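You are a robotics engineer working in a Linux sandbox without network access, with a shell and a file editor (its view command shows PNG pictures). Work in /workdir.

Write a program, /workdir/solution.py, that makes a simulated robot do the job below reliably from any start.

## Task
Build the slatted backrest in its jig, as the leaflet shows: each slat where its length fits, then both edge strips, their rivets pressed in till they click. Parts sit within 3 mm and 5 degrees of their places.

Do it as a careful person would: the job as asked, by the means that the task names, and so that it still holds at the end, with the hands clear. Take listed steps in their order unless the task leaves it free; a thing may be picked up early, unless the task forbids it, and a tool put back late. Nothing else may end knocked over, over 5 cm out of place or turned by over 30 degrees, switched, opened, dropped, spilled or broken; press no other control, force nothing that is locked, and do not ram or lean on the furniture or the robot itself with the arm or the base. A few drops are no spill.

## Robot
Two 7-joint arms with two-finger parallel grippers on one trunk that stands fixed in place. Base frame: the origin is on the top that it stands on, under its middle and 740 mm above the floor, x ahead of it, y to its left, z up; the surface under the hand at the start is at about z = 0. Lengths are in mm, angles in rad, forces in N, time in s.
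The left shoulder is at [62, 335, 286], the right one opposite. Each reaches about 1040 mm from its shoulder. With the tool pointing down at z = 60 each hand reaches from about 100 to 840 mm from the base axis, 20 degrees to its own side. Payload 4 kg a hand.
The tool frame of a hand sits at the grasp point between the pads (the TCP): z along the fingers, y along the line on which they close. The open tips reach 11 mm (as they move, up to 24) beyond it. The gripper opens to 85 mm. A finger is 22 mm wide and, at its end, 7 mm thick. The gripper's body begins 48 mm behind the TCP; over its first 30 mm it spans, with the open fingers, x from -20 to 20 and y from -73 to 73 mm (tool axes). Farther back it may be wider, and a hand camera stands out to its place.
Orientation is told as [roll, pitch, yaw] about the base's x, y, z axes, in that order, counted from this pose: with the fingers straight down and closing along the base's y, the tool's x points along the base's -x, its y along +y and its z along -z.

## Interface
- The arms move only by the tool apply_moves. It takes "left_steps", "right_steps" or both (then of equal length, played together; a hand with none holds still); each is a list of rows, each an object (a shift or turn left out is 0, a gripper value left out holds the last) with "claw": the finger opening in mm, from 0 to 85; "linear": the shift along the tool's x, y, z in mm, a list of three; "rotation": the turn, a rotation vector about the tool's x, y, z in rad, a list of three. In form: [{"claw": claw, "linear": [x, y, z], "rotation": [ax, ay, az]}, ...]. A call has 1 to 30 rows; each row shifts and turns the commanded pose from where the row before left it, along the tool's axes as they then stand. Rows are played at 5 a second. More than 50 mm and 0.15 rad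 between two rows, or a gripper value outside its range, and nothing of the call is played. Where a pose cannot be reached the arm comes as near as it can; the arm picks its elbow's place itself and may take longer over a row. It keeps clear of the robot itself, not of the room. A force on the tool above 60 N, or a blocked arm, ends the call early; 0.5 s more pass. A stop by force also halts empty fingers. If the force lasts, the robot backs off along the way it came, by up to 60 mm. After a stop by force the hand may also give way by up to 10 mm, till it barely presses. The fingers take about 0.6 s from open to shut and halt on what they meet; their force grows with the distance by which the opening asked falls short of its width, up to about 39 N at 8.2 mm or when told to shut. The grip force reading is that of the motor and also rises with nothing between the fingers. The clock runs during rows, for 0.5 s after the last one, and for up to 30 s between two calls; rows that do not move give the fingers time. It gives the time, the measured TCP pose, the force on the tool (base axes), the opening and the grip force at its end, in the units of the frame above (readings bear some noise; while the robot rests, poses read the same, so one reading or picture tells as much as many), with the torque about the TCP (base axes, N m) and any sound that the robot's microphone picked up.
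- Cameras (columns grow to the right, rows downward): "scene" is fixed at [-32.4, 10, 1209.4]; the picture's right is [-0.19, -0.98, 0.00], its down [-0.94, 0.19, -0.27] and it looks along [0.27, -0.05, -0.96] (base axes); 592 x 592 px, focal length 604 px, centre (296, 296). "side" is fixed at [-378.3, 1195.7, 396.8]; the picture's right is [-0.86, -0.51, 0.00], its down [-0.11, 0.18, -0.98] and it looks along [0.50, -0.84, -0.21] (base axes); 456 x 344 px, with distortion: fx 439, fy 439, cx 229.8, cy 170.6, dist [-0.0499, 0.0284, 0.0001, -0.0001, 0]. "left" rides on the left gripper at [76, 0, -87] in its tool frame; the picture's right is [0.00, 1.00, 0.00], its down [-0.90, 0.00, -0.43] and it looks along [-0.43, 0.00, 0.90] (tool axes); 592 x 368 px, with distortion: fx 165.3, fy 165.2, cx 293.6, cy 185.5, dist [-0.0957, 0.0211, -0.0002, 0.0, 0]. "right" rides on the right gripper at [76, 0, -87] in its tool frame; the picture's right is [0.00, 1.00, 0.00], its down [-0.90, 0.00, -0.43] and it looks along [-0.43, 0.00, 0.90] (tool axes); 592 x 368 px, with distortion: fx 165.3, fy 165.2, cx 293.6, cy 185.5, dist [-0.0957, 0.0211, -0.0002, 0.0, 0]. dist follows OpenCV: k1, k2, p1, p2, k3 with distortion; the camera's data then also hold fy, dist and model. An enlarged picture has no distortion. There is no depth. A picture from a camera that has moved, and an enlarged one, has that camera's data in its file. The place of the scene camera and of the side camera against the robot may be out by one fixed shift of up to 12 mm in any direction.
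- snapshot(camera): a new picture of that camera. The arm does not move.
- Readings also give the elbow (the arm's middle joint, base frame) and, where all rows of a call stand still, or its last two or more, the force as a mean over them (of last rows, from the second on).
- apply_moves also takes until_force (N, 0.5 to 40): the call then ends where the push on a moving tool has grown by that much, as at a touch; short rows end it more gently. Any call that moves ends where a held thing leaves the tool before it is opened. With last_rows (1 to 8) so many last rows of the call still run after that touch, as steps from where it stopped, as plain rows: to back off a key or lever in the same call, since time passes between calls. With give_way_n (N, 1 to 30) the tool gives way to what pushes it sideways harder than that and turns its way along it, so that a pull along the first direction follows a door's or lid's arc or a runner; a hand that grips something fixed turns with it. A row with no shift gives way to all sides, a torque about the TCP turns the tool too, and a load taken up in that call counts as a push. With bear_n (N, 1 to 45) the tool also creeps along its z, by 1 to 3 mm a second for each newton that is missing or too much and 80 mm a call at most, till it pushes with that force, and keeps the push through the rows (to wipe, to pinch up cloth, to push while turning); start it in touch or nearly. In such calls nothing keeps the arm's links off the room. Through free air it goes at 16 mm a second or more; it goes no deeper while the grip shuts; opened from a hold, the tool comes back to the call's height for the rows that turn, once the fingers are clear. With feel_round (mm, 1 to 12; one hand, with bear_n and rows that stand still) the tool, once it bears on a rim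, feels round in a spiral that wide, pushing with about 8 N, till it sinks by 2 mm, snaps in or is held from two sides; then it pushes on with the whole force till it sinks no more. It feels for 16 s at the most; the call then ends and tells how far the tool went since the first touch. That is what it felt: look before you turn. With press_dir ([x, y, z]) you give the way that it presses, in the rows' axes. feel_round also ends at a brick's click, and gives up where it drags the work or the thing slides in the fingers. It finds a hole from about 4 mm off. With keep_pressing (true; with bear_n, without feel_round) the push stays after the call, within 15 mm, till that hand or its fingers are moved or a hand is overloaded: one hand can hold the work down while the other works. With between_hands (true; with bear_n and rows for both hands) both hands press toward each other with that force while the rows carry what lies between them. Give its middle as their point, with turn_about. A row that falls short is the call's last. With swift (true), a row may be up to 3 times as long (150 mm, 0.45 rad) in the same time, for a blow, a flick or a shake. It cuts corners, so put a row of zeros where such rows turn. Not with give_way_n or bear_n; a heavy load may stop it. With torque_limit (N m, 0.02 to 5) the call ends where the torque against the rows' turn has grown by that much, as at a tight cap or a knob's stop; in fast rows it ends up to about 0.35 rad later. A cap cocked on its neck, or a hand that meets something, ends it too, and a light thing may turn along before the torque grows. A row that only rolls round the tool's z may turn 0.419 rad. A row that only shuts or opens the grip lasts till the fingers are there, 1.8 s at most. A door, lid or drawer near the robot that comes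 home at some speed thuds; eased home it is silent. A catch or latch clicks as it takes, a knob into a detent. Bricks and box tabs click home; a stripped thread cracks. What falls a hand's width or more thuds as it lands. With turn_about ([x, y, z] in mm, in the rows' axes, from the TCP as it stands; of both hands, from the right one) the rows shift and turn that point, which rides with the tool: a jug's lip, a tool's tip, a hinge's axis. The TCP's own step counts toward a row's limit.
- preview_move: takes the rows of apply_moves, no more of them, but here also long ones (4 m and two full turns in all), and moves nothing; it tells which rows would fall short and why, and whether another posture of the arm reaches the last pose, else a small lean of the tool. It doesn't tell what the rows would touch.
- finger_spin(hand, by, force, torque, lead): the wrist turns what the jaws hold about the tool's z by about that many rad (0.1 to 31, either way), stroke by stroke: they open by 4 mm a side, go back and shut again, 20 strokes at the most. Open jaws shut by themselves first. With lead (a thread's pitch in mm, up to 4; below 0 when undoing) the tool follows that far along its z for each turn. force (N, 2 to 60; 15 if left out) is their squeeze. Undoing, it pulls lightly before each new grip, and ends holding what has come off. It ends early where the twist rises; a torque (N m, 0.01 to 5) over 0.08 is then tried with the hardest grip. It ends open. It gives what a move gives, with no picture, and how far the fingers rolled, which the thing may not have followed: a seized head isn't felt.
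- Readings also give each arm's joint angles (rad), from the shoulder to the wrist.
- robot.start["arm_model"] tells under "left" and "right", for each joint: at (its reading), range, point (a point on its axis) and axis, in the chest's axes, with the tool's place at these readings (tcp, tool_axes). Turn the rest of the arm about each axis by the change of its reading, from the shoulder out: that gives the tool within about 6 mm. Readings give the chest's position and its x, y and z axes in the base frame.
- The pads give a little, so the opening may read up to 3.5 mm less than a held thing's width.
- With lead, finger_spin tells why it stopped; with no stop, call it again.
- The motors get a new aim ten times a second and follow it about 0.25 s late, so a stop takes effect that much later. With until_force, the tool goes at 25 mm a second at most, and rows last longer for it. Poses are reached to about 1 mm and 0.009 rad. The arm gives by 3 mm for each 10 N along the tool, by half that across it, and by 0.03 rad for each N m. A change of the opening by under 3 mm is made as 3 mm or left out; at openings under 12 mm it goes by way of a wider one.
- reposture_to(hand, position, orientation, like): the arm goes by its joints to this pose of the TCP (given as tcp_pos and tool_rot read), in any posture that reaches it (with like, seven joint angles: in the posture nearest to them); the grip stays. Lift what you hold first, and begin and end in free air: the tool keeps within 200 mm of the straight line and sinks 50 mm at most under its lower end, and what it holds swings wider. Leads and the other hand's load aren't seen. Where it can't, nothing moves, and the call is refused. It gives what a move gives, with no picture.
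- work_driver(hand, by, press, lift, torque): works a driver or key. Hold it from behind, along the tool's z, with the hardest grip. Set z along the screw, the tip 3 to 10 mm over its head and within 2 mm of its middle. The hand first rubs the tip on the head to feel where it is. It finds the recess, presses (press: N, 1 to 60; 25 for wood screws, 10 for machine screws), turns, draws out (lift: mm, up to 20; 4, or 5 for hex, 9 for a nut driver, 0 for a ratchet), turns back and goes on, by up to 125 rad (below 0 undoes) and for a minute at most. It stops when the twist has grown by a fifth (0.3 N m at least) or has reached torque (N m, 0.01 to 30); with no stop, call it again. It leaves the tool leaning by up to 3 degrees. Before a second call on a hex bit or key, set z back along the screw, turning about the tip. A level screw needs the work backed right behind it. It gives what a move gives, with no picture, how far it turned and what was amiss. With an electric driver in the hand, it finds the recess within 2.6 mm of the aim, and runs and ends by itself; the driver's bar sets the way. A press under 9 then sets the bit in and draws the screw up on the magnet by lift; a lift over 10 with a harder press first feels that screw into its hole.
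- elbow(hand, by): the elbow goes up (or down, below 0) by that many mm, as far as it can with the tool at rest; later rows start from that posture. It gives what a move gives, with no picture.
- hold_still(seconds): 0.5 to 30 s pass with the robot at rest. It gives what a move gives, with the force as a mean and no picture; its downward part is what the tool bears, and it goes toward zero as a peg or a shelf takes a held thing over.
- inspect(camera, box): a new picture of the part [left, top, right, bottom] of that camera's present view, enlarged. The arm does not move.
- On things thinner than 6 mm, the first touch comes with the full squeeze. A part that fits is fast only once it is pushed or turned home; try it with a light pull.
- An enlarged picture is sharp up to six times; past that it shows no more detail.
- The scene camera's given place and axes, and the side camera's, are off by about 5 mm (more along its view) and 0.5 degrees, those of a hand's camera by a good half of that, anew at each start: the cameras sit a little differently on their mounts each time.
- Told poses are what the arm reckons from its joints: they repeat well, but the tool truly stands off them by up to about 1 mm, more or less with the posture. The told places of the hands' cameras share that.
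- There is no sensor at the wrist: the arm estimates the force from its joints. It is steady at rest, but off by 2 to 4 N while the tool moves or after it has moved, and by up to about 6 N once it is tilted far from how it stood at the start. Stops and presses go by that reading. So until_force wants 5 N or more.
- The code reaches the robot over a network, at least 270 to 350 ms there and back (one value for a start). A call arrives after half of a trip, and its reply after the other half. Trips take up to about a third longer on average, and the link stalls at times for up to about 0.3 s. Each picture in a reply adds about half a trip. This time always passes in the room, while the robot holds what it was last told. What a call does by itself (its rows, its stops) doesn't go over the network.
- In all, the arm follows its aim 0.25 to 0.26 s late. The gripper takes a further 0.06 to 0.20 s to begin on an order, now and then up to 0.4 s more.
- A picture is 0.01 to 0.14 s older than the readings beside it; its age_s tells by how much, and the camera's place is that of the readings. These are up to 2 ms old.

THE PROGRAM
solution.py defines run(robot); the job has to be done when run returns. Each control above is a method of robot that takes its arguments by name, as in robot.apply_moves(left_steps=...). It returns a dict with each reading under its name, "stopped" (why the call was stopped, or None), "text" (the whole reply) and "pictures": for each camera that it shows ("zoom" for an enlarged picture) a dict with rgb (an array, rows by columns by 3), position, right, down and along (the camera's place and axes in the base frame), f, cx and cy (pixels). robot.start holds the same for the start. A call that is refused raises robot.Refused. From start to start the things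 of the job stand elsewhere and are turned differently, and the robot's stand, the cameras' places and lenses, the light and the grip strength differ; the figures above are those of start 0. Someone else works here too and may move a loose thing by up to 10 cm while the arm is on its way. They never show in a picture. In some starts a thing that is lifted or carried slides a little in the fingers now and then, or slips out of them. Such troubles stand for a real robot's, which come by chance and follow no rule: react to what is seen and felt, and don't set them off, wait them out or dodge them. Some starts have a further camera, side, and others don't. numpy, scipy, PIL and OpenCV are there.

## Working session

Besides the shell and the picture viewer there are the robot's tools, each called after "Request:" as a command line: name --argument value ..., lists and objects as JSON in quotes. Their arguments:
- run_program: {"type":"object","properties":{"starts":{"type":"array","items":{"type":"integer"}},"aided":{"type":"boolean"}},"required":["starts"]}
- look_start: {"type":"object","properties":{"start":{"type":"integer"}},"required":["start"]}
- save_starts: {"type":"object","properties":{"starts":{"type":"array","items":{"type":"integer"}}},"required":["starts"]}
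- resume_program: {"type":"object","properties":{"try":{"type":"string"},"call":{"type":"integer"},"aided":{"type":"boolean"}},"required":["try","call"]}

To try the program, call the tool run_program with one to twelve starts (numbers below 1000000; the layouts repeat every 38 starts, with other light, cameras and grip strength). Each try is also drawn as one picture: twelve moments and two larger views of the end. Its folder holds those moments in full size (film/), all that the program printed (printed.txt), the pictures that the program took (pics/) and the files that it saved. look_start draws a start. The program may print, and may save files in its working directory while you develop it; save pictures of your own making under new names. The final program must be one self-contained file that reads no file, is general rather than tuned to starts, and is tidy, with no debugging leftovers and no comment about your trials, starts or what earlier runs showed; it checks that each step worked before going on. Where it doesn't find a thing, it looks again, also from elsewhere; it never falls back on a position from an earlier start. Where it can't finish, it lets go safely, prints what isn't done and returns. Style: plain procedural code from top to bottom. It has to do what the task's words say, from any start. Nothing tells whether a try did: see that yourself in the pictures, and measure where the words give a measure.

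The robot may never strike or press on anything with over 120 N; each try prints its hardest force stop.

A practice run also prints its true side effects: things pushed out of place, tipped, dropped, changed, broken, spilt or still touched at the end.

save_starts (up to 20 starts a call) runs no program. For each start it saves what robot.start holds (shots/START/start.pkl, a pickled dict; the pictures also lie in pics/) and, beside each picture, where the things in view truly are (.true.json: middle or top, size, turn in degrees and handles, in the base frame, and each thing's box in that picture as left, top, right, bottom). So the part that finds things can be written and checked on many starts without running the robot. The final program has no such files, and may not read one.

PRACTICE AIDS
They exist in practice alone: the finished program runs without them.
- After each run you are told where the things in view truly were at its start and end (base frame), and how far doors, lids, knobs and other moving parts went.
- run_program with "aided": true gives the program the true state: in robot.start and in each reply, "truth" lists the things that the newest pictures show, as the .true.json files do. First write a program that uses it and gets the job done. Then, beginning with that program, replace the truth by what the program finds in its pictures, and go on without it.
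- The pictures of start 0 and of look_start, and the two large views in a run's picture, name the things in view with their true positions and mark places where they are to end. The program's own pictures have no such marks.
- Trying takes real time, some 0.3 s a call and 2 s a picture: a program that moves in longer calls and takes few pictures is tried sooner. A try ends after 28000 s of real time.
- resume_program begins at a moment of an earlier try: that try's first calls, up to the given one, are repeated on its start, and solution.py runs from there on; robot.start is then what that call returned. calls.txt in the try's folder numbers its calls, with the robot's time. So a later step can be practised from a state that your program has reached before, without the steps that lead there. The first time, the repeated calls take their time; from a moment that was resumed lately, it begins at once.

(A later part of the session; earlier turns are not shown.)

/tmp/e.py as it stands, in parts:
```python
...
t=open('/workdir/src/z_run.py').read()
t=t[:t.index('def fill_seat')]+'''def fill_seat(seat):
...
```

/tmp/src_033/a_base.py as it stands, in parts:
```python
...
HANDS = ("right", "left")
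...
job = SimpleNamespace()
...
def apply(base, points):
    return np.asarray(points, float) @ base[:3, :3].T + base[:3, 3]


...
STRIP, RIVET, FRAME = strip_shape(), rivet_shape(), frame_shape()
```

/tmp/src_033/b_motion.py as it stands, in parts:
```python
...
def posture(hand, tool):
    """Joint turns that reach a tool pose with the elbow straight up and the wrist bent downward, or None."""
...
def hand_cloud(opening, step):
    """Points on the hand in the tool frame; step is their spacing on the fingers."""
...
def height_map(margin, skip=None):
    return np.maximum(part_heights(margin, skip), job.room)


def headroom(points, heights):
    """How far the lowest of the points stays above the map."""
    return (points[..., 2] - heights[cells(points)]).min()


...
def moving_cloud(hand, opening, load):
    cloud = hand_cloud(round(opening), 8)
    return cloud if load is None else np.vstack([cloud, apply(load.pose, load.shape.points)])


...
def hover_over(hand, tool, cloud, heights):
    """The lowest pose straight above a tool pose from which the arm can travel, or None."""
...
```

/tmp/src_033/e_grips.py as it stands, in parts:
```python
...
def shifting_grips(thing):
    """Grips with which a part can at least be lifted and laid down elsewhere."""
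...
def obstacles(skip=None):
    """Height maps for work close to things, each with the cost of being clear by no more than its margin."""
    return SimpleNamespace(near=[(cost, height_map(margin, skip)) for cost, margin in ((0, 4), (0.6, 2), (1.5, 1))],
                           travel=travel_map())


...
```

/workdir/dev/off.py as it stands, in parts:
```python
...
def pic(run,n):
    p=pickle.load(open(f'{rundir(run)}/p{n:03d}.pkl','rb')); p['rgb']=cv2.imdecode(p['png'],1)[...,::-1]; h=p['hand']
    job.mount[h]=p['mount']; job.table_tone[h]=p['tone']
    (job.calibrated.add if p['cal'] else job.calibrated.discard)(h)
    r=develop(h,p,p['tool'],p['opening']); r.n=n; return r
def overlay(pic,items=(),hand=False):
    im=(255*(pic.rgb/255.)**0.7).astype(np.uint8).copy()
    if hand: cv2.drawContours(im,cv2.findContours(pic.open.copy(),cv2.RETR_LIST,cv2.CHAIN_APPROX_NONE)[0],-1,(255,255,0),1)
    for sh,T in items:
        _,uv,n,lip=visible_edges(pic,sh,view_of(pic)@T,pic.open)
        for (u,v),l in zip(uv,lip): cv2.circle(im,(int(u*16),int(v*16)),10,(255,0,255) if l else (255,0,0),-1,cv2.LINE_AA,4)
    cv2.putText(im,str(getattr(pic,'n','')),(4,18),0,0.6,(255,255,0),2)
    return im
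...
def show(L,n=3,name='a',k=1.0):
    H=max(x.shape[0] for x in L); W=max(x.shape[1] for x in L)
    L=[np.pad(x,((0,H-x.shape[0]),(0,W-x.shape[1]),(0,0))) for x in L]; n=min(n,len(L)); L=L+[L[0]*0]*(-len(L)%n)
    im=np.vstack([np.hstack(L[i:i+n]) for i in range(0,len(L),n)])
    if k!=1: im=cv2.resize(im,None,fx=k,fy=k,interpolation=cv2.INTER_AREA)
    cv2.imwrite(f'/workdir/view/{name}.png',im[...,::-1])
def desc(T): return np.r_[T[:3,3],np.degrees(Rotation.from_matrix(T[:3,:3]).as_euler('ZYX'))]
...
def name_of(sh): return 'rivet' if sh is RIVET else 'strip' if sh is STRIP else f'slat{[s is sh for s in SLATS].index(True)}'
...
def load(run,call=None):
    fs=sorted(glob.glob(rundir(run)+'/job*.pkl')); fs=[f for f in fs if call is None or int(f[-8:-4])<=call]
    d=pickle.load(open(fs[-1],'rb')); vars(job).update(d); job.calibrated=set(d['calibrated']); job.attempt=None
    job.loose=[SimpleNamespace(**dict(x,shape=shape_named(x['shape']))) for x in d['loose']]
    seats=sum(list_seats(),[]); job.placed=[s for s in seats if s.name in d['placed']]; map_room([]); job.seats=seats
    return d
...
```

Request:
run_program --starts '[40,41,42,43,44,45,46,47,48,49,50,54]'

```text
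start 40: the program ran to its end; ended at 867 s after 410 calls; force stops 0; side effects: none; picture: runs/033_start40/film.png
truly, at the start (base frame, mm): back slat middle [384.0, 206.0, 14.0], turned 0.0 degrees; back slat middle [328.0, 256.0, 14.0], turned 1.0 degrees; back slat middle [280.0, 300.0, 14.0], turned -1.0 degrees; back slat middle [354.0, 364.0, 14.0], turned 4.0 degrees; back slat middle [388.0, -292.0, 14.0], turned -180.0 degrees; back slat middle [356.0, -340.0, 14.0], turned 0.0 degrees; back slat middle [404.0, -401.0, 14.0], turned 171.0 degrees; edge strip middle [354.0, 435.0, 4.0], turned -81.0 degrees; edge strip middle [439.0, -534.0, 4.0], turned 107.0 degrees; push rivet middle [169.0, -21.0, 8.0], turned -151.0 degrees; push rivet middle [127.0, -82.0, 8.0], turned -115.0 degrees; push rivet middle [156.0, -204.0, 8.0], turned -114.0 degrees; push rivet middle [313.0, -214.0, 6.0], turned -91.0 degrees; backrest frame middle [361.0, -15.0, 19.0], turned -90.0 degrees; leaflet middle [648.0, -20.0, 133.0], turned -96.0 degrees; arm pad middle [326.0, 520.0, 14.0], turned -90.0 degrees
truly, at the end (base frame, mm): back slat middle [362.0, -16.0, 30.0], turned 90.0 degrees; back slat middle [328.0, 256.0, 14.0], turned 1.0 degrees; back slat middle [418.0, -16.0, 30.0], turned -90.0 degrees; back slat middle [594.0, 370.0, 14.0], turned -120.0 degrees; back slat middle [446.0, -16.0, 30.0], turned -90.0 degrees; back slat middle [356.0, -340.0, 14.0], turned 0.0 degrees; back slat middle [390.0, -16.0, 30.0], turned 90.0 degrees; edge strip middle [354.0, 435.0, 4.0], turned -81.0 degrees; edge strip middle [439.0, -534.0, 4.0], turned 107.0 degrees; push rivet middle [169.0, -21.0, 8.0], turned -151.0 degrees; push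 rivet middle [127.0, -82.0, 8.0], turned -115.0 degrees; push rivet middle [156.0, -204.0, 8.0], turned -114.0 degrees; push rivet middle [309.0, -214.0, 6.0], turned -76.0 degrees; cross screwdriver middle [500.0, 627.0, 101.0], turned -90.0 degrees; electric cross screwdriver middle [500.0, 712.0, 159.0], turned -90.0 degrees; way bar (green end pushed in: it drives in; red: o middle [496.0, 712.0, 108.0], slid to 5.0 (shut -5.0, open 5.0)
truly, parts that move: way bar (green end pushed in: it drives in; red: o slides from -5 (shut) to 5 (open) mm: 5 at the start, 5 to 5 on the way, 5 at the end
ABORTED
events slat 3: slipped; slat 5: slipped; slat 5: the fingers found nothing; slat 5: the fingers found nothing; slat 5: it is another slat; slat 5: is nowhere to be seen; slat 5: is nowhere to be seen; slat 5: is nowhere to be seen clicks 0 846 s real 81 cpu

start 41: the program ran to its end; ended at 1633 s after 910 calls; force stops 0; side effects: none; picture: runs/033_start41/film.png
truly, at the start (base frame, mm): back slat middle [356.0, 210.0, 14.0], turned 0.0 degrees; back slat middle [323.0, 247.0, 14.0], turned 0.0 degrees; back slat middle [310.0, 299.0, 14.0], turned 7.0 degrees; back slat middle [409.0, 360.0, 14.0], turned -3.0 degrees; back slat middle [369.0, -288.0, 14.0], turned 3.0 degrees; back slat middle [300.0, -340.0, 14.0], turned -175.0 degrees; back slat middle [357.0, -402.0, 14.0], turned 2.0 degrees; edge strip middle [398.0, 439.0, 4.0], turned -97.0 degrees; edge strip middle [490.0, -471.0, 4.0], turned 85.0 degrees; push rivet middle [234.0, -537.0, 8.0], turned 143.0 degrees; push rivet middle [124.0, -170.0, 8.0], turned -136.0 degrees; push rivet middle [154.0, -224.0, 8.0], turned -163.0 degrees; push rivet middle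 [461.0, -214.0, 8.0], turned -53.0 degrees; backrest frame middle [361.0, -15.0, 19.0], turned -90.0 degrees; leaflet middle [662.0, 16.0, 133.0], turned -91.0 degrees
truly, at the end (base frame, mm): back slat middle [362.0, -15.0, 30.0], turned -90.0 degrees; back slat middle [278.0, -15.0, 30.0], turned 90.0 degrees; back slat middle [418.0, -15.0, 30.0], turned 90.0 degrees; back slat middle [334.0, -16.0, 30.0], turned -90.0 degrees; back slat middle [446.0, -15.0, 30.0], turned 90.0 degrees; back slat middle [306.0, -16.0, 30.0], turned -90.0 degrees; back slat middle [390.0, -15.0, 30.0], turned 90.0 degrees; edge strip middle [362.0, 110.0, 28.0], turned -100.0 degrees; edge strip middle [361.0, -141.0, 28.0], turned 100.0 degrees; push rivet middle [250.0, -159.0, 28.0], turned 145.0 degrees; push rivet middle [472.0, -122.0, 28.0], turned 66.0 degrees; push rivet middle [473.0, 90.0, 28.0], turned 29.0 degrees; push rivet middle [251.0, 128.0, 28.0], turned 103.0 degrees; backrest frame middle [362.0, -16.0, 19.0], turned -90.0 degrees; arm pad middle [326.0, 520.0, 14.0], turned -90.0 degrees; cross screwdriver middle [500.0, 627.0, 101.0], turned -90.0 degrees
The backrest is built.
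events strip 1: slipped; strip 2: slipped; strip 2: does not lie in its seat; rivet 1: slipped; rivet 1: does not lie where it was seen; rivet 1: the rivet does not go into its ; rivet 4: no camera gets a view there clicks 4 2086 s real 188 cpu

start 42: the program ran to its end; ended at 666 s after 360 calls; force stops 0; side effects: none; picture: runs/033_start42/film.png
truly, at the start (base frame, mm): back slat middle [376.0, 205.0, 14.0], turned 0.0 degrees; back slat middle [406.0, 253.0, 14.0], turned -1.0 degrees; back slat middle [345.0, 301.0, 14.0], turned -4.0 degrees; back slat middle [388.0, 363.0, 14.0], turned -5.0 degrees; back slat middle [337.0, -293.0, 14.0], turned 1.0 degrees; back slat middle [286.0, -337.0, 14.0], turned -177.0 degrees; back slat middle [376.0, -419.0, 14.0], turned -3.0 degrees; edge strip middle [187.0, 435.0, 4.0], turned 102.0 degrees; edge strip middle [392.0, -474.0, 4.0], turned -91.0 degrees; push rivet middle [140.0, -11.0, 8.0], turned -165.0 degrees; push rivet middle [275.0, -215.0, 6.0], turned -84.0 degrees; push rivet middle [162.0, -110.0, 8.0], turned -150.0 degrees; push rivet middle [482.0, -260.0, 8.0], turned -117.0 degrees; leaflet middle [635.0, -5.0, 133.0], turned -92.0 degrees; backrest frame middle [361.0, -15.0, 19.0], turned -90.0 degrees
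truly, at the end (base frame, mm): back slat middle [362.0, -16.0, 30.0], turned -90.0 degrees; back slat middle [278.0, -16.0, 30.0], turned -90.0 degrees; back slat middle [418.0, -16.0, 30.0], turned -90.0 degrees; back slat middle [334.0, -16.0, 30.0], turned -90.0 degrees; back slat middle [446.0, -16.0, 30.0], turned 90.0 degrees; back slat middle [306.0, -15.0, 30.0], turned -90.0 degrees; back slat middle [390.0, -16.0, 30.0], turned -90.0 degrees; edge strip middle [187.0, 435.0, 4.0], turned 102.0 degrees; edge strip middle [361.0, -140.0, 28.0], turned -80.0 degrees; push rivet middle [140.0, -11.0, 8.0], turned -165.0 degrees; push rivet middle [275.0, -215.0, 6.0], turned -84.0 degrees; push rivet middle [162.0, -110.0, 8.0], turned -150.0 degrees; push rivet middle [482.0, -260.0, 8.0], turned -118.0 degrees; cross screwdriver middle [500.0, 627.0, 101.0], turned -90.0 degrees; electric cross screwdriver middle [500.0, 712.0, 159.0], turned -90.0 degrees; arm pad middle [326.0, 520.0, 14.0], turned -90.0 degrees
ABORTED
events strip 2: no hand gets a grip on the part; strip 2: no hand gets a grip on the part; strip 2: no hand gets a grip on the part; strip 2: no hand gets a grip on the part; strip 2: no hand gets a grip on the part; strip 2: no hand gets a grip on the part; strip 2: no hand gets a grip on the part clicks 0 612 s real 45 cpu

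start 43: the program ran to its end; ended at 1194 s after 724 calls; force stops 0; side effects: none; picture: runs/033_start43/film.png
truly, at the start (base frame, mm): back slat middle [318.0, 213.0, 14.0], turned 5.0 degrees; back slat middle [342.0, 266.0, 14.0], turned 2.0 degrees; back slat middle [356.0, 310.0, 14.0], turned 0.0 degrees; back slat middle [387.0, 356.0, 14.0], turned 3.0 degrees; back slat middle [273.0, -289.0, 14.0], turned -7.0 degrees; back slat middle [358.0, -340.0, 14.0], turned 0.0 degrees; back slat middle [281.0, -391.0, 14.0], turned 0.0 degrees; edge strip middle [420.0, 452.0, 4.0], turned -92.0 degrees; edge strip middle [341.0, -440.0, 4.0], turned -90.0 degrees; push rivet middle [240.0, -522.0, 8.0], turned -122.0 degrees; push rivet middle [502.0, -289.0, 8.0], turned -122.0 degrees; push rivet middle [482.0, -491.0, 8.0], turned 28.0 degrees; push rivet middle [493.0, -243.0, 8.0], turned -67.0 degrees; leaflet middle [629.0, -54.0, 133.0], turned -90.0 degrees; backrest frame middle [361.0, -15.0, 19.0], turned -90.0 degrees
truly, at the end (base frame, mm): back slat middle [362.0, -15.0, 30.0], turned 90.0 degrees; back slat middle [277.0, -15.0, 30.0], turned -90.0 degrees; back slat middle [418.0, -15.0, 30.0], turned 90.0 degrees; back slat middle [334.0, -15.0, 30.0], turned 90.0 degrees; back slat middle [446.0, -16.0, 30.0], turned -90.0 degrees; back slat middle [306.0, -15.0, 30.0], turned -90.0 degrees; back slat middle [390.0, -16.0, 30.0], turned -90.0 degrees; edge strip middle [362.0, 110.0, 28.0], turned -100.0 degrees; edge strip middle [362.0, -141.0, 28.0], turned -80.0 degrees; push rivet middle [251.0, -159.0, 28.0], turned 169.0 degrees; push rivet middle [473.0, -122.0, 28.0], turned 82.0 degrees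; push rivet middle [251.0, 128.0, 28.0], turned -112.0 degrees; push rivet middle [473.0, 90.0, 28.0], turned -79.0 degrees; backrest frame middle [362.0, -16.0, 19.0], turned -90.0 degrees; arm pad middle [326.0, 520.0, 14.0], turned -90.0 degrees; cross screwdriver middle [500.0, 628.0, 101.0], turned -90.0 degrees
truly, parts that move: way bar (green end pushed in: it drives in; red: o slides from -5 (shut) to 5 (open) mm: 5 at the start, 5 to 5 on the way, 5 at the end
The backrest is built.
events strip 2: does not go into its seat; rivet 1: the rivet does not stand in its; rivet 2: the rivet does not stand in its; rivet 3: the rivet does not stand in its; rivet 4: no hand gets a grip on the part; press rivet 2: the rivet did not click clicks 4 1695 s real 88 cpu

start 44: the program ran to its end; ended at 827 s after 476 calls; force stops 0; side effects: none; picture: runs/033_start44/film.png
truly, at the start (base frame, mm): back slat middle [309.0, 205.0, 14.0], turned -1.0 degrees; back slat middle [404.0, 268.0, 14.0], turned -1.0 degrees; back slat middle [323.0, 335.0, 14.0], turned -2.0 degrees; back slat middle [277.0, 384.0, 14.0], turned 0.0 degrees; back slat middle [430.0, -280.0, 14.0], turned 176.0 degrees; back slat middle [394.0, -347.0, 14.0], turned 0.0 degrees; back slat middle [276.0, -400.0, 14.0], turned -2.0 degrees; edge strip middle [221.0, 451.0, 4.0], turned -91.0 degrees; edge strip middle [345.0, -452.0, 4.0], turned -91.0 degrees; push rivet middle [82.0, -136.0, 8.0], turned -125.0 degrees; push rivet middle [192.0, -106.0, 8.0], turned 160.0 degrees; push rivet middle [186.0, -346.0, 8.0], turned -11.0 degrees; push rivet middle [249.0, -563.0, 8.0], turned -135.0 degrees; leaflet middle [626.0, 20.0, 133.0], turned -89.0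 degrees; backrest frame middle [361.0, -15.0, 19.0], turned -90.0 degrees
truly, at the end (base frame, mm): back slat middle [361.0, -14.0, 30.0], turned -90.0 degrees; back slat middle [277.0, -15.0, 30.0], turned -90.0 degrees; back slat middle [417.0, -14.0, 30.0], turned -90.0 degrees; back slat middle [333.0, -15.0, 30.0], turned -90.0 degrees; back slat middle [445.0, -14.0, 30.0], turned 90.0 degrees; back slat middle [305.0, -14.0, 30.0], turned -90.0 degrees; back slat middle [389.0, -15.0, 30.0], turned -90.0 degrees; edge strip middle [221.0, 451.0, 4.0], turned -91.0 degrees; edge strip middle [361.0, -140.0, 28.0], turned -80.0 degrees; push rivet middle [82.0, -136.0, 8.0], turned -125.0 degrees; push rivet middle [192.0, -106.0, 8.0], turned 160.0 degrees; push rivet middle [186.0, -346.0, 8.0], turned -11.0 degrees; push rivet middle [249.0, -563.0, 8.0], turned -135.0 degrees; cross screwdriver middle [500.0, 627.0, 101.0], turned -90.0 degrees; electric cross screwdriver middle [500.0, 712.0, 159.0], turned -90.0 degrees; arm pad middle [326.0, 520.0, 14.0], turned -90.0 degrees
ABORTED
events slat 5: does not go into its seat; slat 5: slipped; strip 1: the fingers found nothing; strip 2: no hand gets a grip on the part; strip 2: no hand gets a grip on the part; strip 2: no hand gets a grip on the part; strip 2: no hand gets a grip on the part; strip 2: no hand gets a grip on the part; strip 2: no hand gets a grip on the part; strip 2: no hand gets a grip on the part clicks 0 785 s real 60 cpu

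start 45: the program ran to its end; ended at 1813 s after 925 calls; force stops 0; side effects: none; picture: runs/033_start45/film.png
truly, at the start (base frame, mm): back slat middle [208.0, 200.0, 14.0], turned -169.0 degrees; back slat middle [394.0, 264.0, 14.0], turned 0.0 degrees; back slat middle [380.0, 315.0, 14.0], turned 1.0 degrees; back slat middle [384.0, 367.0, 14.0], turned 4.0 degrees; back slat middle [393.0, -286.0, 14.0], turned -2.0 degrees; back slat middle [368.0, -334.0, 14.0], turned 3.0 degrees; back slat middle [396.0, -393.0, 14.0], turned 6.0 degrees; edge strip middle [345.0, 442.0, 4.0], turned 85.0 degrees; edge strip middle [282.0, -549.0, 4.0], turned 105.0 degrees; push rivet middle [132.0, -152.0, 8.0], turned 137.0 degrees; push rivet middle [87.0, -154.0, 8.0], turned 114.0 degrees; push rivet middle [160.0, -79.0, 8.0], turned -131.0 degrees; push rivet middle [143.0, -221.0, 8.0], turned -14.0 degrees; backrest frame middle [361.0, -15.0, 19.0], turned -90.0 degrees; leaflet middle [645.0, -42.0, 133.0], turned -95.0 degrees
truly, at the end (base frame, mm): back slat middle [361.0, -15.0, 30.0], turned -90.0 degrees; back slat middle [278.0, -15.0, 30.0], turned -90.0 degrees; back slat middle [418.0, -15.0, 30.0], turned 90.0 degrees; back slat middle [334.0, -15.0, 30.0], turned 90.0 degrees; back slat middle [445.0, -15.0, 30.0], turned -90.0 degrees; back slat middle [306.0, -15.0, 30.0], turned 90.0 degrees; back slat middle [389.0, -15.0, 30.0], turned 90.0 degrees; edge strip middle [362.0, 110.0, 28.0], turned -100.0 degrees; edge strip middle [362.0, -140.0, 28.0], turned 100.0 degrees; push rivet middle [251.0, 129.0, 28.0], turned -56.0 degrees; push rivet middle [473.0, 91.0, 28.0], turned -85.0 degrees;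 push rivet middle [251.0, -159.0, 28.0], turned -57.0 degrees; backrest frame middle [362.0, -15.0, 19.0], turned -90.0 degrees; arm pad middle [326.0, 520.0, 14.0], turned -90.0 degrees; cross screwdriver middle [500.0, 627.0, 101.0], turned -90.0 degrees; pad plate middle [356.0, 605.0, 6.0], turned -90.0 degrees
truly, parts that move: electric cross screwdriver shaft turns from 0 (shut) to 360 (open) degrees: 0 at the start, 0 to 0 on the way, 0 at the end; way bar (green end pushed in: it drives in; red: o slides from -5 (shut) to 5 (open) mm: 5 at the start, 5 to 5 on the way, 5 at the end
The backrest is built.
events strip 2: does not lie in its seat; rivet 1: the rivet does not stand in its; rivet 1: slipped; rivet 3: slipped; rivet 4: the rivet does not stand in its clicks 4 2121 s real 242 cpu

start 46: the program ran to its end; ended at 1850 s after 1058 calls; force stops 0; side effects: none; picture: runs/033_start46/film.png
truly, at the start (base frame, mm): back slat middle [387.0, 202.0, 14.0], turned 4.0 degrees; back slat middle [294.0, 260.0, 14.0], turned -5.0 degrees; back slat middle [296.0, 311.0, 14.0], turned 1.0 degrees; back slat middle [303.0, 355.0, 14.0], turned 1.0 degrees; back slat middle [320.0, -287.0, 14.0], turned 2.0 degrees; back slat middle [426.0, -338.0, 14.0], turned 1.0 degrees; back slat middle [373.0, -388.0, 14.0], turned 4.0 degrees; edge strip middle [366.0, 412.0, 4.0], turned -94.0 degrees; edge strip middle [349.0, -437.0, 4.0], turned -91.0 degrees; push rivet middle [437.0, -492.0, 8.0], turned 31.0 degrees; push rivet middle [156.0, -125.0, 8.0], turned -163.0 degrees; push rivet middle [253.0, -216.0, 8.0], turned -97.0 degrees; push rivet middle [357.0, -559.0, 8.0], turned -25.0 degrees; leaflet middle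 [665.0, -79.0, 133.0], turned -90.0 degrees; backrest frame middle [361.0, -15.0, 19.0], turned -90.0 degrees
truly, at the end (base frame, mm): back slat middle [361.0, -15.0, 30.0], turned 90.0 degrees; back slat middle [277.0, -15.0, 30.0], turned -90.0 degrees; back slat middle [417.0, -14.0, 30.0], turned 90.0 degrees; back slat middle [334.0, -15.0, 30.0], turned -90.0 degrees; back slat middle [445.0, -15.0, 30.0], turned 90.0 degrees; back slat middle [306.0, -15.0, 30.0], turned 90.0 degrees; back slat middle [389.0, -15.0, 30.0], turned 90.0 degrees; edge strip middle [361.0, 111.0, 28.0], turned -100.0 degrees; edge strip middle [361.0, -140.0, 28.0], turned -80.0 degrees; push rivet middle [250.0, 129.0, 28.0], turned -136.0 degrees; push rivet middle [472.0, 91.0, 28.0], turned 55.0 degrees; push rivet middle [472.0, -121.0, 28.0], turned 152.0 degrees; push rivet middle [250.0, -159.0, 28.0], turned 101.0 degrees; backrest frame middle [361.0, -15.0, 19.0], turned -90.0 degrees; arm pad middle [326.0, 520.0, 14.0], turned -90.0 degrees; cross screwdriver middle [500.0, 628.0, 101.0], turned -90.0 degrees
The backrest is built.
events slat 3: the fingers found nothing; slat 5: does not go into its seat; slat 5: does not go into its seat; strip 2: does not lie in its seat; rivet 1: the rivet does not stand in its; rivet 2: no free route; rivet 2: the rivet does not stand in its; rivet 3: the rivet does not stand in its; rivet 4: the rivet does not stand in its clicks 4 2104 s real 226 cpu

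start 47: the program ran to its end; ended at 1556 s after 864 calls; force stops 0; side effects: none; picture: runs/033_start47/film.png
truly, at the start (base frame, mm): back slat middle [173.0, 197.0, 14.0], turned 1.0 degrees; back slat middle [372.0, 262.0, 14.0], turned 5.0 degrees; back slat middle [409.0, 327.0, 14.0], turned 3.0 degrees; back slat middle [363.0, 372.0, 14.0], turned 0.0 degrees; back slat middle [356.0, -290.0, 14.0], turned 0.0 degrees; back slat middle [402.0, -337.0, 14.0], turned 0.0 degrees; back slat middle [398.0, -386.0, 14.0], turned -3.0 degrees; edge strip middle [395.0, 421.0, 4.0], turned -89.0 degrees; edge strip middle [338.0, -475.0, 4.0], turned -90.0 degrees; push rivet middle [318.0, -527.0, 8.0], turned -107.0 degrees; push rivet middle [351.0, -268.0, 8.0], turned -107.0 degrees; push rivet middle [282.0, -204.0, 10.0], turned -92.0 degrees; push rivet middle [516.0, -248.0, 8.0], turned -100.0 degrees; backrest frame middle [361.0, -15.0, 19.0], turned -90.0 degrees; leaflet middle [664.0, -81.0, 133.0], turned -91.0 degrees
truly, at the end (base frame, mm): back slat middle [362.0, -15.0, 30.0], turned 90.0 degrees; back slat middle [278.0, -16.0, 30.0], turned -90.0 degrees; back slat middle [418.0, -16.0, 30.0], turned 90.0 degrees; back slat middle [334.0, -16.0, 30.0], turned -90.0 degrees; back slat middle [446.0, -15.0, 30.0], turned 90.0 degrees; back slat middle [306.0, -16.0, 30.0], turned 90.0 degrees; back slat middle [390.0, -15.0, 30.0], turned -90.0 degrees; edge strip middle [362.0, 110.0, 28.0], turned 80.0 degrees; edge strip middle [362.0, -141.0, 28.0], turned -80.0 degrees; push rivet middle [251.0, -159.0, 28.0], turned 155.0 degrees; push rivet middle [251.0, 128.0, 28.0], turned -130.0 degrees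; push rivet middle [473.0, 91.0, 28.0], turned -63.0 degrees; push rivet middle [473.0, -122.0, 28.0], turned -6.0 degrees; backrest frame middle [362.0, -16.0, 19.0], turned -90.0 degrees; arm pad middle [326.0, 520.0, 14.0], turned -90.0 degrees; cross screwdriver middle [500.0, 627.0, 101.0], turned -90.0 degrees
truly, parts that move: way bar (green end pushed in: it drives in; red: o slides from -5 (shut) to 5 (open) mm: 5 at the start, 5 to 5 on the way, 5 at the end; electric cross screwdriver shaft turns from 0 (shut) to 360 (open) degrees: 0 at the start, 0 to 0 on the way, 0 at the end
The backrest is built.
events slat 4: does not lie in its seat; strip 1: does not lie in its seat; strip 2: does not go into its seat; strip 2: does not lie in its seat; rivet 1: does not lie where it was seen; rivet 1: the rivet does not stand in its; rivet 2: the rivet does not stand in its; rivet 4: the rivet does not stand in its clicks 4 1894 s real 158 cpu

start 48: the program ran to its end; ended at 879 s after 446 calls; force stops 0; side effects: none; picture: runs/033_start48/film.png
truly, at the start (base frame, mm): back slat middle [356.0, 210.0, 14.0], turned 0.0 degrees; back slat middle [355.0, 256.0, 14.0], turned 1.0 degrees; back slat middle [357.0, 309.0, 14.0], turned -2.0 degrees; back slat middle [457.0, 372.0, 14.0], turned -9.0 degrees; back slat middle [367.0, -287.0, 14.0], turned 3.0 degrees; back slat middle [376.0, -335.0, 14.0], turned 0.0 degrees; back slat middle [375.0, -386.0, 14.0], turned -174.0 degrees; edge strip middle [234.0, 454.0, 4.0], turned -93.0 degrees; edge strip middle [253.0, -437.0, 4.0], turned -90.0 degrees; push rivet middle [199.0, -242.0, 8.0], turned -137.0 degrees; push rivet middle [414.0, -510.0, 8.0], turned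 -67.0 degrees; push rivet middle [119.0, -63.0, 8.0], turned -172.0 degrees; push rivet middle [196.0, -8.0, 8.0], turned -40.0 degrees; leaflet middle [641.0, 70.0, 133.0], turned -88.0 degrees; backrest frame middle [361.0, -15.0, 19.0], turned -90.0 degrees; arm pad middle [326.0, 520.0, 14.0], turned -90.0 degrees
truly, at the end (base frame, mm): back slat middle [362.0, -15.0, 30.0], turned -90.0 degrees; back slat middle [310.0, 95.0, 44.0], turned -55.0 degrees; back slat middle [418.0, -15.0, 30.0], turned -90.0 degrees; back slat middle [334.0, -15.0, 30.0], turned -90.0 degrees; back slat middle [446.0, -14.0, 30.0], turned -90.0 degrees; back slat middle [306.0, -15.0, 30.0], turned 90.0 degrees; back slat middle [390.0, -14.0, 30.0], turned -90.0 degrees; edge strip middle [234.0, 454.0, 4.0], turned -93.0 degrees; edge strip middle [253.0, -437.0, 4.0], turned -90.0 degrees; push rivet middle [199.0, -242.0, 8.0], turned -137.0 degrees; push rivet middle [414.0, -510.0, 8.0], turned -67.0 degrees; push rivet middle [119.0, -63.0, 8.0], turned -172.0 degrees; push rivet middle [196.0, -8.0, 8.0], turned -40.0 degrees; cross screwdriver middle [500.0, 628.0, 101.0], turned -90.0 degrees; electric cross screwdriver middle [500.0, 713.0, 159.0], turned -90.0 degrees; way bar (green end pushed in: it drives in; red: o middle [495.0, 713.0, 108.0], slid to 5.0 (shut -5.0, open 5.0)
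truly, parts that move: way bar (green end pushed in: it drives in; red: o slides from -5 (shut) to 5 (open) mm: 5 at the start, 5 to 5 on the way, 5 at the end
ABORTED
events slat 1: slipped; slat 7: slipped; slat 7: does not lie where it was seen; slat 7: does not lie where it was seen; slat 7: does not lie where it was seen; slat 7: is nowhere to be seen; slat 7: is nowhere to be seen; slat 7: is nowhere to be seen clicks 0 828 s real 77 cpu

start 49: the program ran to its end; ended at 1356 s after 748 calls; force stops 0; side effects: none; picture: runs/033_start49/film.png
truly, at the start (base frame, mm): back slat middle [339.0, 224.0, 14.0], turned -3.0 degrees; back slat middle [347.0, 267.0, 14.0], turned 0.0 degrees; back slat middle [395.0, 321.0, 14.0], turned -6.0 degrees; back slat middle [324.0, 380.0, 14.0], turned 1.0 degrees; back slat middle [356.0, -290.0, 14.0], turned 0.0 degrees; back slat middle [367.0, -331.0, 14.0], turned 1.0 degrees; back slat middle [339.0, -380.0, 14.0], turned -3.0 degrees; edge strip middle [262.0, 429.0, 4.0], turned -87.0 degrees; edge strip middle [294.0, -520.0, 4.0], turned 106.0 degrees; push rivet middle [161.0, -433.0, 8.0], turned -82.0 degrees; push rivet middle [165.0, -122.0, 8.0], turned 140.0 degrees; push rivet middle [182.0, -315.0, 8.0], turned 169.0 degrees; push rivet middle [485.0, -243.0, 8.0], turned -90.0 degrees; leaflet middle [657.0, -103.0, 133.0], turned -86.0 degrees; backrest frame middle [361.0, -15.0, 19.0], turned -90.0 degrees
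truly, at the end (base frame, mm): back slat middle [362.0, -16.0, 30.0], turned -90.0 degrees; back slat middle [278.0, -16.0, 30.0], turned -90.0 degrees; back slat middle [418.0, -15.0, 30.0], turned -90.0 degrees; back slat middle [334.0, -16.0, 30.0], turned 90.0 degrees; back slat middle [446.0, -16.0, 30.0], turned 90.0 degrees; back slat middle [306.0, -16.0, 30.0], turned 90.0 degrees; back slat middle [390.0, -16.0, 30.0], turned -90.0 degrees; edge strip middle [362.0, 109.0, 28.0], turned 80.0 degrees; edge strip middle [361.0, -141.0, 28.0], turned 100.0 degrees; push rivet middle [250.0, -159.0, 28.0], turned 128.0 degrees; push rivet middle [473.0, 90.0, 28.0], turned -79.0 degrees; push rivet middle [251.0, 128.0, 28.0], turned -108.0 degrees; push rivet middle [472.0, -122.0, 28.0], turned 88.0 degrees; backrest frame middle [362.0, -16.0, 19.0], turned -90.0 degrees; arm pad middle [326.0, 520.0, 14.0], turned -90.0 degrees; cross screwdriver middle [500.0, 627.0, 101.0], turned -90.0 degrees
The backrest is built.
events slat 5: does not lie where it was seen; strip 2: does not go into its seat; rivet 1: the rivet does not stand in its clicks 4 1825 s real 109 cpu

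start 50: the program ran to its end; ended at 773 s after 431 calls; force stops 0; side effects: none; picture: runs/033_start50/film.png
truly, at the start (base frame, mm): back slat middle [335.0, 117.0, 14.0], turned -1.0 degrees; back slat middle [358.0, 161.0, 14.0], turned -1.0 degrees; back slat middle [369.0, 205.0, 14.0], turned -2.0 degrees; back slat middle [233.0, 260.0, 14.0], turned -4.0 degrees; back slat middle [378.0, -402.0, 14.0], turned -3.0 degrees; back slat middle [456.0, -449.0, 14.0], turned 0.0 degrees; back slat middle [431.0, -496.0, 14.0], turned -3.0 degrees; edge strip middle [245.0, 337.0, 4.0], turned 86.0 degrees; edge strip middle [166.0, -556.0, 4.0], turned 77.0 degrees; push rivet middle [367.0, -305.0, 10.0], turned -87.0 degrees; push rivet middle [446.0, -309.0, 8.0], turned -92.0 degrees; push rivet middle [396.0, -590.0, 8.0], turned 18.0 degrees; push rivet middle [478.0, -346.0, 8.0], turned -125.0 degrees; leaflet middle [658.0, -206.0, 133.0], turned -93.0 degrees; backrest frame middle [361.0, -115.0, 19.0], turned -90.0 degrees
truly, at the end (base frame, mm): back slat middle [362.0, -115.0, 30.0], turned 90.0 degrees; back slat middle [278.0, -115.0, 30.0], turned -90.0 degrees; back slat middle [418.0, -115.0, 30.0], turned -90.0 degrees; back slat middle [334.0, -115.0, 30.0], turned -90.0 degrees; back slat middle [446.0, -115.0, 30.0], turned -90.0 degrees; back slat middle [306.0, -115.0, 30.0], turned 90.0 degrees; back slat middle [390.0, -115.0, 30.0], turned -90.0 degrees; edge strip middle [245.0, 337.0, 4.0], turned 86.0 degrees; edge strip middle [361.0, -240.0, 28.0], turned 100.0 degrees; push rivet middle [367.0, -305.0, 10.0], turned -87.0 degrees; push rivet middle [446.0, -309.0, 8.0], turned -92.0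 degrees; push rivet middle [396.0, -590.0, 8.0], turned 18.0 degrees; push rivet middle [478.0, -346.0, 8.0], turned -125.0 degrees; cross screwdriver middle [500.0, 527.0, 101.0], turned -90.0 degrees; electric cross screwdriver middle [500.0, 612.0, 159.0], turned -90.0 degrees; arm pad middle [326.0, 420.0, 14.0], turned -90.0 degrees
ABORTED
events slat 5: does not lie where it was seen; slat 7: does not lie where it was seen; strip 2: no hand gets a grip on the part; strip 2: no hand gets a grip on the part; strip 2: no hand gets a grip on the part; strip 2: no hand gets a grip on the part; strip 2: no hand gets a grip on the part; strip 2: no hand gets a grip on the part; strip 2: no hand gets a grip on the part clicks 0 701 s real 51 cpu

start 54: the program ran to its end; ended at 1159 s after 527 calls; force stops 0; side effects: none; picture: runs/033_start54/film.png
truly, at the start (base frame, mm): back slat middle [367.0, 208.0, 14.0], turned 1.0 degrees; back slat middle [356.0, 260.0, 14.0], turned 0.0 degrees; back slat middle [286.0, 307.0, 14.0], turned 1.0 degrees; back slat middle [126.0, 78.0, 14.0], turned -99.0 degrees; back slat middle [370.0, -289.0, 14.0], turned 3.0 degrees; back slat middle [371.0, -333.0, 14.0], turned 1.0 degrees; back slat middle [346.0, -380.0, 14.0], turned 0.0 degrees; edge strip middle [279.0, 405.0, 4.0], turned 67.0 degrees; edge strip middle [331.0, -444.0, 4.0], turned -87.0 degrees; push rivet middle [147.0, -170.0, 8.0], turned -154.0 degrees; push rivet middle [93.0, -98.0, 8.0], turned -18.0 degrees; push rivet middle [254.0, -204.0, 10.0], turned -100.0 degrees; push rivet middle [171.0, -397.0, 8.0], turned -133.0 degrees; backrest frame middle [361.0, -15.0, 19.0], turned -90.0 degrees; leaflet middle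 [641.0, 22.0, 133.0], turned -85.0 degrees
truly, at the end (base frame, mm): back slat middle [362.0, -15.0, 30.0], turned 90.0 degrees; back slat middle [356.0, 260.0, 14.0], turned 0.0 degrees; back slat middle [418.0, -15.0, 30.0], turned 90.0 degrees; back slat middle [333.0, -15.0, 30.0], turned 90.0 degrees; back slat middle [445.0, -15.0, 30.0], turned -90.0 degrees; back slat middle [352.0, -109.0, 43.0], turned 65.0 degrees; back slat middle [390.0, -15.0, 30.0], turned -90.0 degrees; edge strip middle [279.0, 405.0, 4.0], turned 67.0 degrees; edge strip middle [331.0, -444.0, 4.0], turned -87.0 degrees; push rivet middle [147.0, -170.0, 8.0], turned -154.0 degrees; push rivet middle [93.0, -98.0, 8.0], turned -18.0 degrees; push rivet middle [254.0, -204.0, 10.0], turned -100.0 degrees; push rivet middle [171.0, -397.0, 8.0], turned -133.0 degrees; cross screwdriver middle [500.0, 627.0, 101.0], turned -90.0 degrees; electric cross screwdriver middle [500.0, 712.0, 159.0], turned -90.0 degrees; arm pad middle [326.0, 520.0, 14.0], turned -90.0 degrees
ABORTED
events slat 1: slipped; slat 1: does not lie where it was seen; slat 4: does not lie where it was seen; slat 4: does not lie in its seat; slat 6: slipped; slat 6: is nowhere to be seen; slat 6: is nowhere to be seen; slat 6: is nowhere to be seen; slat 6: is nowhere to be seen; slat 6: is nowhere to be seen; slat 6: is nowhere to be seen clicks 0 1059 s real 104 cpu
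```

```bash
cd /workdir; cat > /tmp/t2.py <<'EOF'
exec(open('/workdir/dev/off.py').read())
from collections import Counter
L=[]
for run in ('033_start42','033_start44','033_start50'):
    d=load(run); job.calibrated=['left','right']
    thing=[t for t in job.loose if t.shape is STRIP][0]; print(run,desc(thing.pose),[ (name_of(t.shape),desc(t.pose).round()[:3].tolist()) for t in job.loose])
    maps=obstacles(thing); C=Counter()
    for g in shifting_grips(thing):
        for h in HANDS:
            pts=apply(g.tool,hand_cloud(round(g.opening),2))
            r='near' if headroom(pts,maps.near[-1][1])<=1.2 else 'posture' if posture(h,g.tool) is None else 'hover' if hover_over(h,g.tool,moving_cloud(h,g.opening,None),maps.travel) is None else 'ok'
            C[h,r]+=1
    print(C)
    im=np.clip(np.maximum(height_map(0),0)**0.5*12,0,255).astype(np.uint8)[1200:2000,200:1000]; L.append(np.dstack([im]*3)[::-1])
show(L,3,k=0.6)
EOF
python /tmp/t2.py
```

```text
033_start42 [187.44 437.13   0.3   11.96   0.     0.  ] [('strip', [187.0, 437.0, 0.0]), ('rivet', [277.0, -219.0, 11.0]), ('rivet', [475.0, -265.0, 7.0]), ('rivet', [169.0, -119.0, 7.0]), ('rivet', [145.0, -12.0, 7.0])]
Counter({('right', 'near'): 3692, ('left', 'near'): 3692, ('right', 'posture'): 268, ('left', 'posture'): 268})
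033_start44 [221.04 451.3    0.3  178.95   0.     0.  ] [('strip', [221.0, 451.0, 0.0]), ('rivet', [252.0, -560.0, 7.0]), ('rivet', [185.0, -342.0, 7.0]), ('rivet', [184.0, -110.0, 7.0]), ('rivet', [91.0, -142.0, 7.0])]
Counter({('right', 'near'): 3551, ('left', 'near'): 3551, ('right', 'posture'): 409, ('left', 'posture'): 409})
033_start50 [245.39 337.75   0.3  176.66   0.     0.  ] [('strip', [245.0, 338.0, 0.0]), ('rivet', [361.0, -307.0, 9.0]), ('rivet', [395.0, -589.0, 7.0]), ('rivet', [440.0, -308.0, 9.0]), ('rivet', [475.0, -347.0, 7.0])]
Counter({('right', 'near'): 3890, ('left', 'near'): 3890, ('right', 'hover'): 70, ('left', 'posture'): 66, ('left', 'hover'): 4})
```

View /workdir/view/a.png

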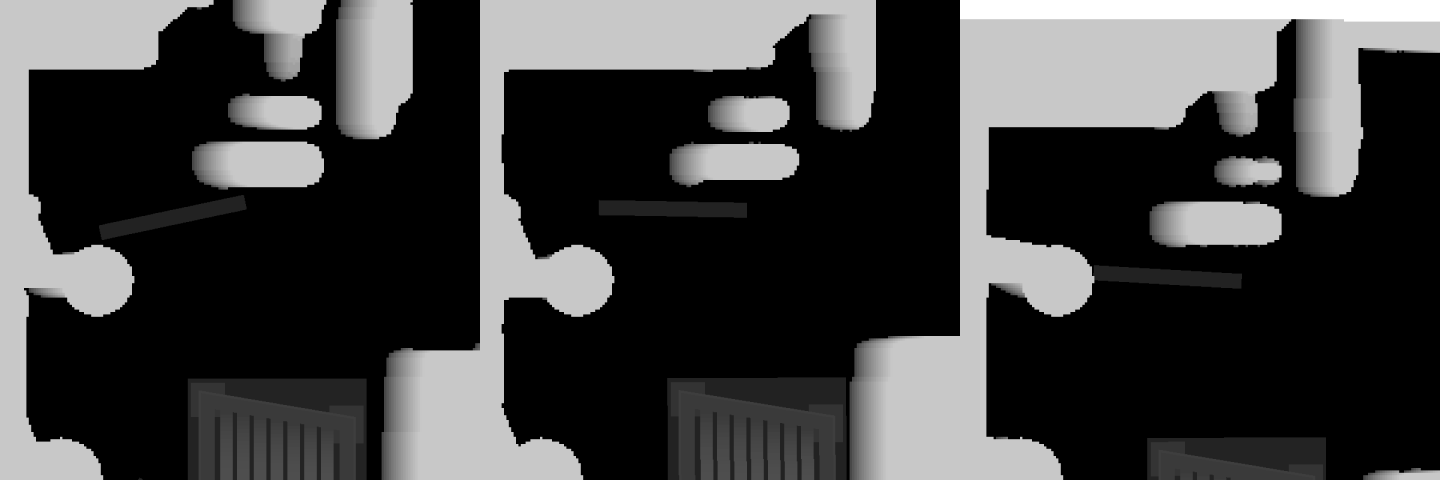

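```bash
cd /workdir; for r in 48 54 40; do echo "--- $r"; grep "^==\|^!!!!\|set down\|^took\|^examined\|part slat" runs/033_start$r/log.txt | cut -c1-120 | awk '/slipped/{n++} n>=2' | head -24; done
```

```text
--- 48
!!!! slat 7 the part slipped out of the fingers pic 94 t 518.2
== slat 7 pic 94 call 300 t 518.2
  part slat6 [253.61 175.39  58.12 123.78  -2.09 179.03] 0.69 0.0
!!!! slat 7 the part does not lie where it was seen pic 98 t 534.7
== slat 7 pic 98 call 308 t 534.7
  part slat6 [ 258.71  169.84   58.69  123.47   -0.26 -178.42] 0.53 0.0
!!!! slat 7 the part does not lie where it was seen pic 102 t 547.2
== slat 7 pic 102 call 316 t 547.2
  part slat6 [ 255.4   173.41   52.01  124.52    9.15 -178.54] 0.52 0.0
!!!! slat 7 the part does not lie where it was seen pic 106 t 560.6
== slat 7 pic 106 call 324 t 560.6
!!!! slat 7 the part is nowhere to be seen pic 126 t 670.7
== slat 7 pic 126 call 367 t 670.7
!!!! slat 7 the part is nowhere to be seen pic 144 t 775.1
== slat 7 pic 144 call 407 t 775.1
!!!! slat 7 the part is nowhere to be seen pic 162 t 878.3
--- 54
!!!! slat 6 the part slipped out of the fingers pic 94 t 552.8
== slat 6 pic 94 call 289 t 552.8
  part slat6 [355.57 260.44   0.3   -0.15   0.     0.  ] 0.78 0.97
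  part slat6 [356.02 261.46   0.3  179.92   0.     0.  ] 0.9 0.98
  part slat6 [356.19 260.57   0.3  179.84   0.     0.  ] 0.79 0.93
  part slat6 [355.96 261.58   0.3   -0.09   0.     0.  ] 0.9 0.98
!!!! slat 6 the part is nowhere to be seen pic 114 t 659.7
== slat 6 pic 114 call 332 t 659.7
  part slat6 [355.95 261.38   0.3  179.91   0.     0.  ] 0.88 0.98
  part slat6 [356.41 260.72   0.3  179.9    0.     0.  ] 0.77 0.93
  part slat6 [356.07 261.22   0.3  179.92   0.     0.  ] 0.9 0.98
!!!! slat 6 the part is nowhere to be seen pic 132 t 759.2
== slat 6 pic 132 call 371 t 759.2
  part slat6 [355.87 261.23   0.3  179.92   0.     0.  ] 0.88 0.98
  part slat6 [356.21 260.79   0.3  179.87   0.     0.  ] 0.81 0.97
  part slat6 [356.2  261.37   0.3  179.88   0.     0.  ] 0.9 0.98
!!!! slat 6 the part is nowhere to be seen pic 150 t 858.5
== slat 6 pic 150 call 410 t 858.5
  part slat6 [355.85 261.28   0.3  179.92   0.     0.  ] 0.9 0.98
  part slat6 [356.37 261.06   0.3  179.87   0.     0.  ] 0.8 0.95
  part slat6 [356.06 261.49   0.3  179.88   0.     0.  ] 0.9 1.0
!!!! slat 6 the part is nowhere to be seen pic 168 t 958.3
== slat 6 pic 168 call 449 t 958.3
  part slat6 [355.94 261.46   0.3  179.92   0.     0.  ] 0.9 0.98
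--- 40
!!!! slat 5 the part slipped out of the fingers pic 68 t 390.8
== slat 5 pic 68 call 208 t 390.8
  part slat4 [327.9   -4.82  27.96  88.36  -0.8   -2.99] 1.0 1.0
  part slat5 [ 354.57 -341.73    0.3     0.68    0.      0.  ] 0.93 0.96
  part slat6 [327.17 256.22   0.3    1.42   0.     0.  ] 0.84 0.92
examined slat4 [328.48  -3.79  27.35  88.32  -0.89  -4.91] 0.74/0.93 cpu 0.6
!!!! slat 5 the fingers found nothing pic 74 t 423.5
== slat 5 pic 74 call 227 t 423.5
  part slat4 [327.88  -3.63  26.94  88.42  -0.37   1.48] 1.0 0.96
  part slat5 [ 355.3  -340.18    0.3     0.29    0.      0.  ] 0.9 0.95
  part slat6 [327.17 256.22   0.3    1.42   0.     0.  ] 0.84 0.92
examined slat4 [328.85  -3.74  27.33  88.38  -1.44  -2.26] 0.77/0.98 cpu 0.6
!!!! slat 5 the fingers found nothing pic 80 t 454.2
== slat 5 pic 80 call 243 t 454.2
  part slat4 [327.75  -3.42  27.88  88.3   -1.89   0.03] 0.74 1.0
  part slat5 [ 355.3  -340.18    0.3     0.29    0.      0.  ] 0.9 0.95
  part slat6 [327.17 256.22   0.3    1.42   0.     0.  ] 0.84 0.92
examined slat4 [ 328.2    -2.4    38.73   88.32   -1.77 -179.75] 0.75/0.62 cpu 1.5
took slat4 left cost 1.8/1.8 [331.26 102.88  54.05  88.32   0.   180.  ] open 31 width 19.9 47.4 t 488.1
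set down left cost 23.3/23.3 [480.   330.    48.12   0.    -2.86 180.  ] open 0 [ 376.15  330.2    28.96    0.03   -4.29
== slat 5 pic 86 call 268 t 504.9
examined slat4 [375.15 329.27  27.3    0.06   0.   180.  ] 0.76/0.52 cpu 1.6
took slat4 left cost 1.1/1.1 [461.19 329.36  33.95   0.06   0.   180.  ] open 31 width 19.9 47.5 t 529.3
set down left cost 23.0/23.0 [ 550.    295.     26.16 -120.      5.73  180.  ] open 0 [ 593.46  369.87   30.3  -119.78  
```

```bash
cd /workdir; python - <<'EOF'
exec(open('/workdir/dev/off.py').read())
L=[]
for run,ns in (('033_start48',(94,95)),('033_start54',(94,95)),('033_start40',(68,70,72,73))):
    for n in ns: L.append(overlay(pic(run,n)))
show(L,3,k=0.85)
EOF
grep "^==\|^!!!!\|set down\|^took\|^examined\|part slat4\|fit slat4\|reply" runs/033_start40/log.txt | grep -v "changed by"| cut -c1-170 | awk '/slipped/{n++} n>=3' | head -50
```

```text
(no output)
```

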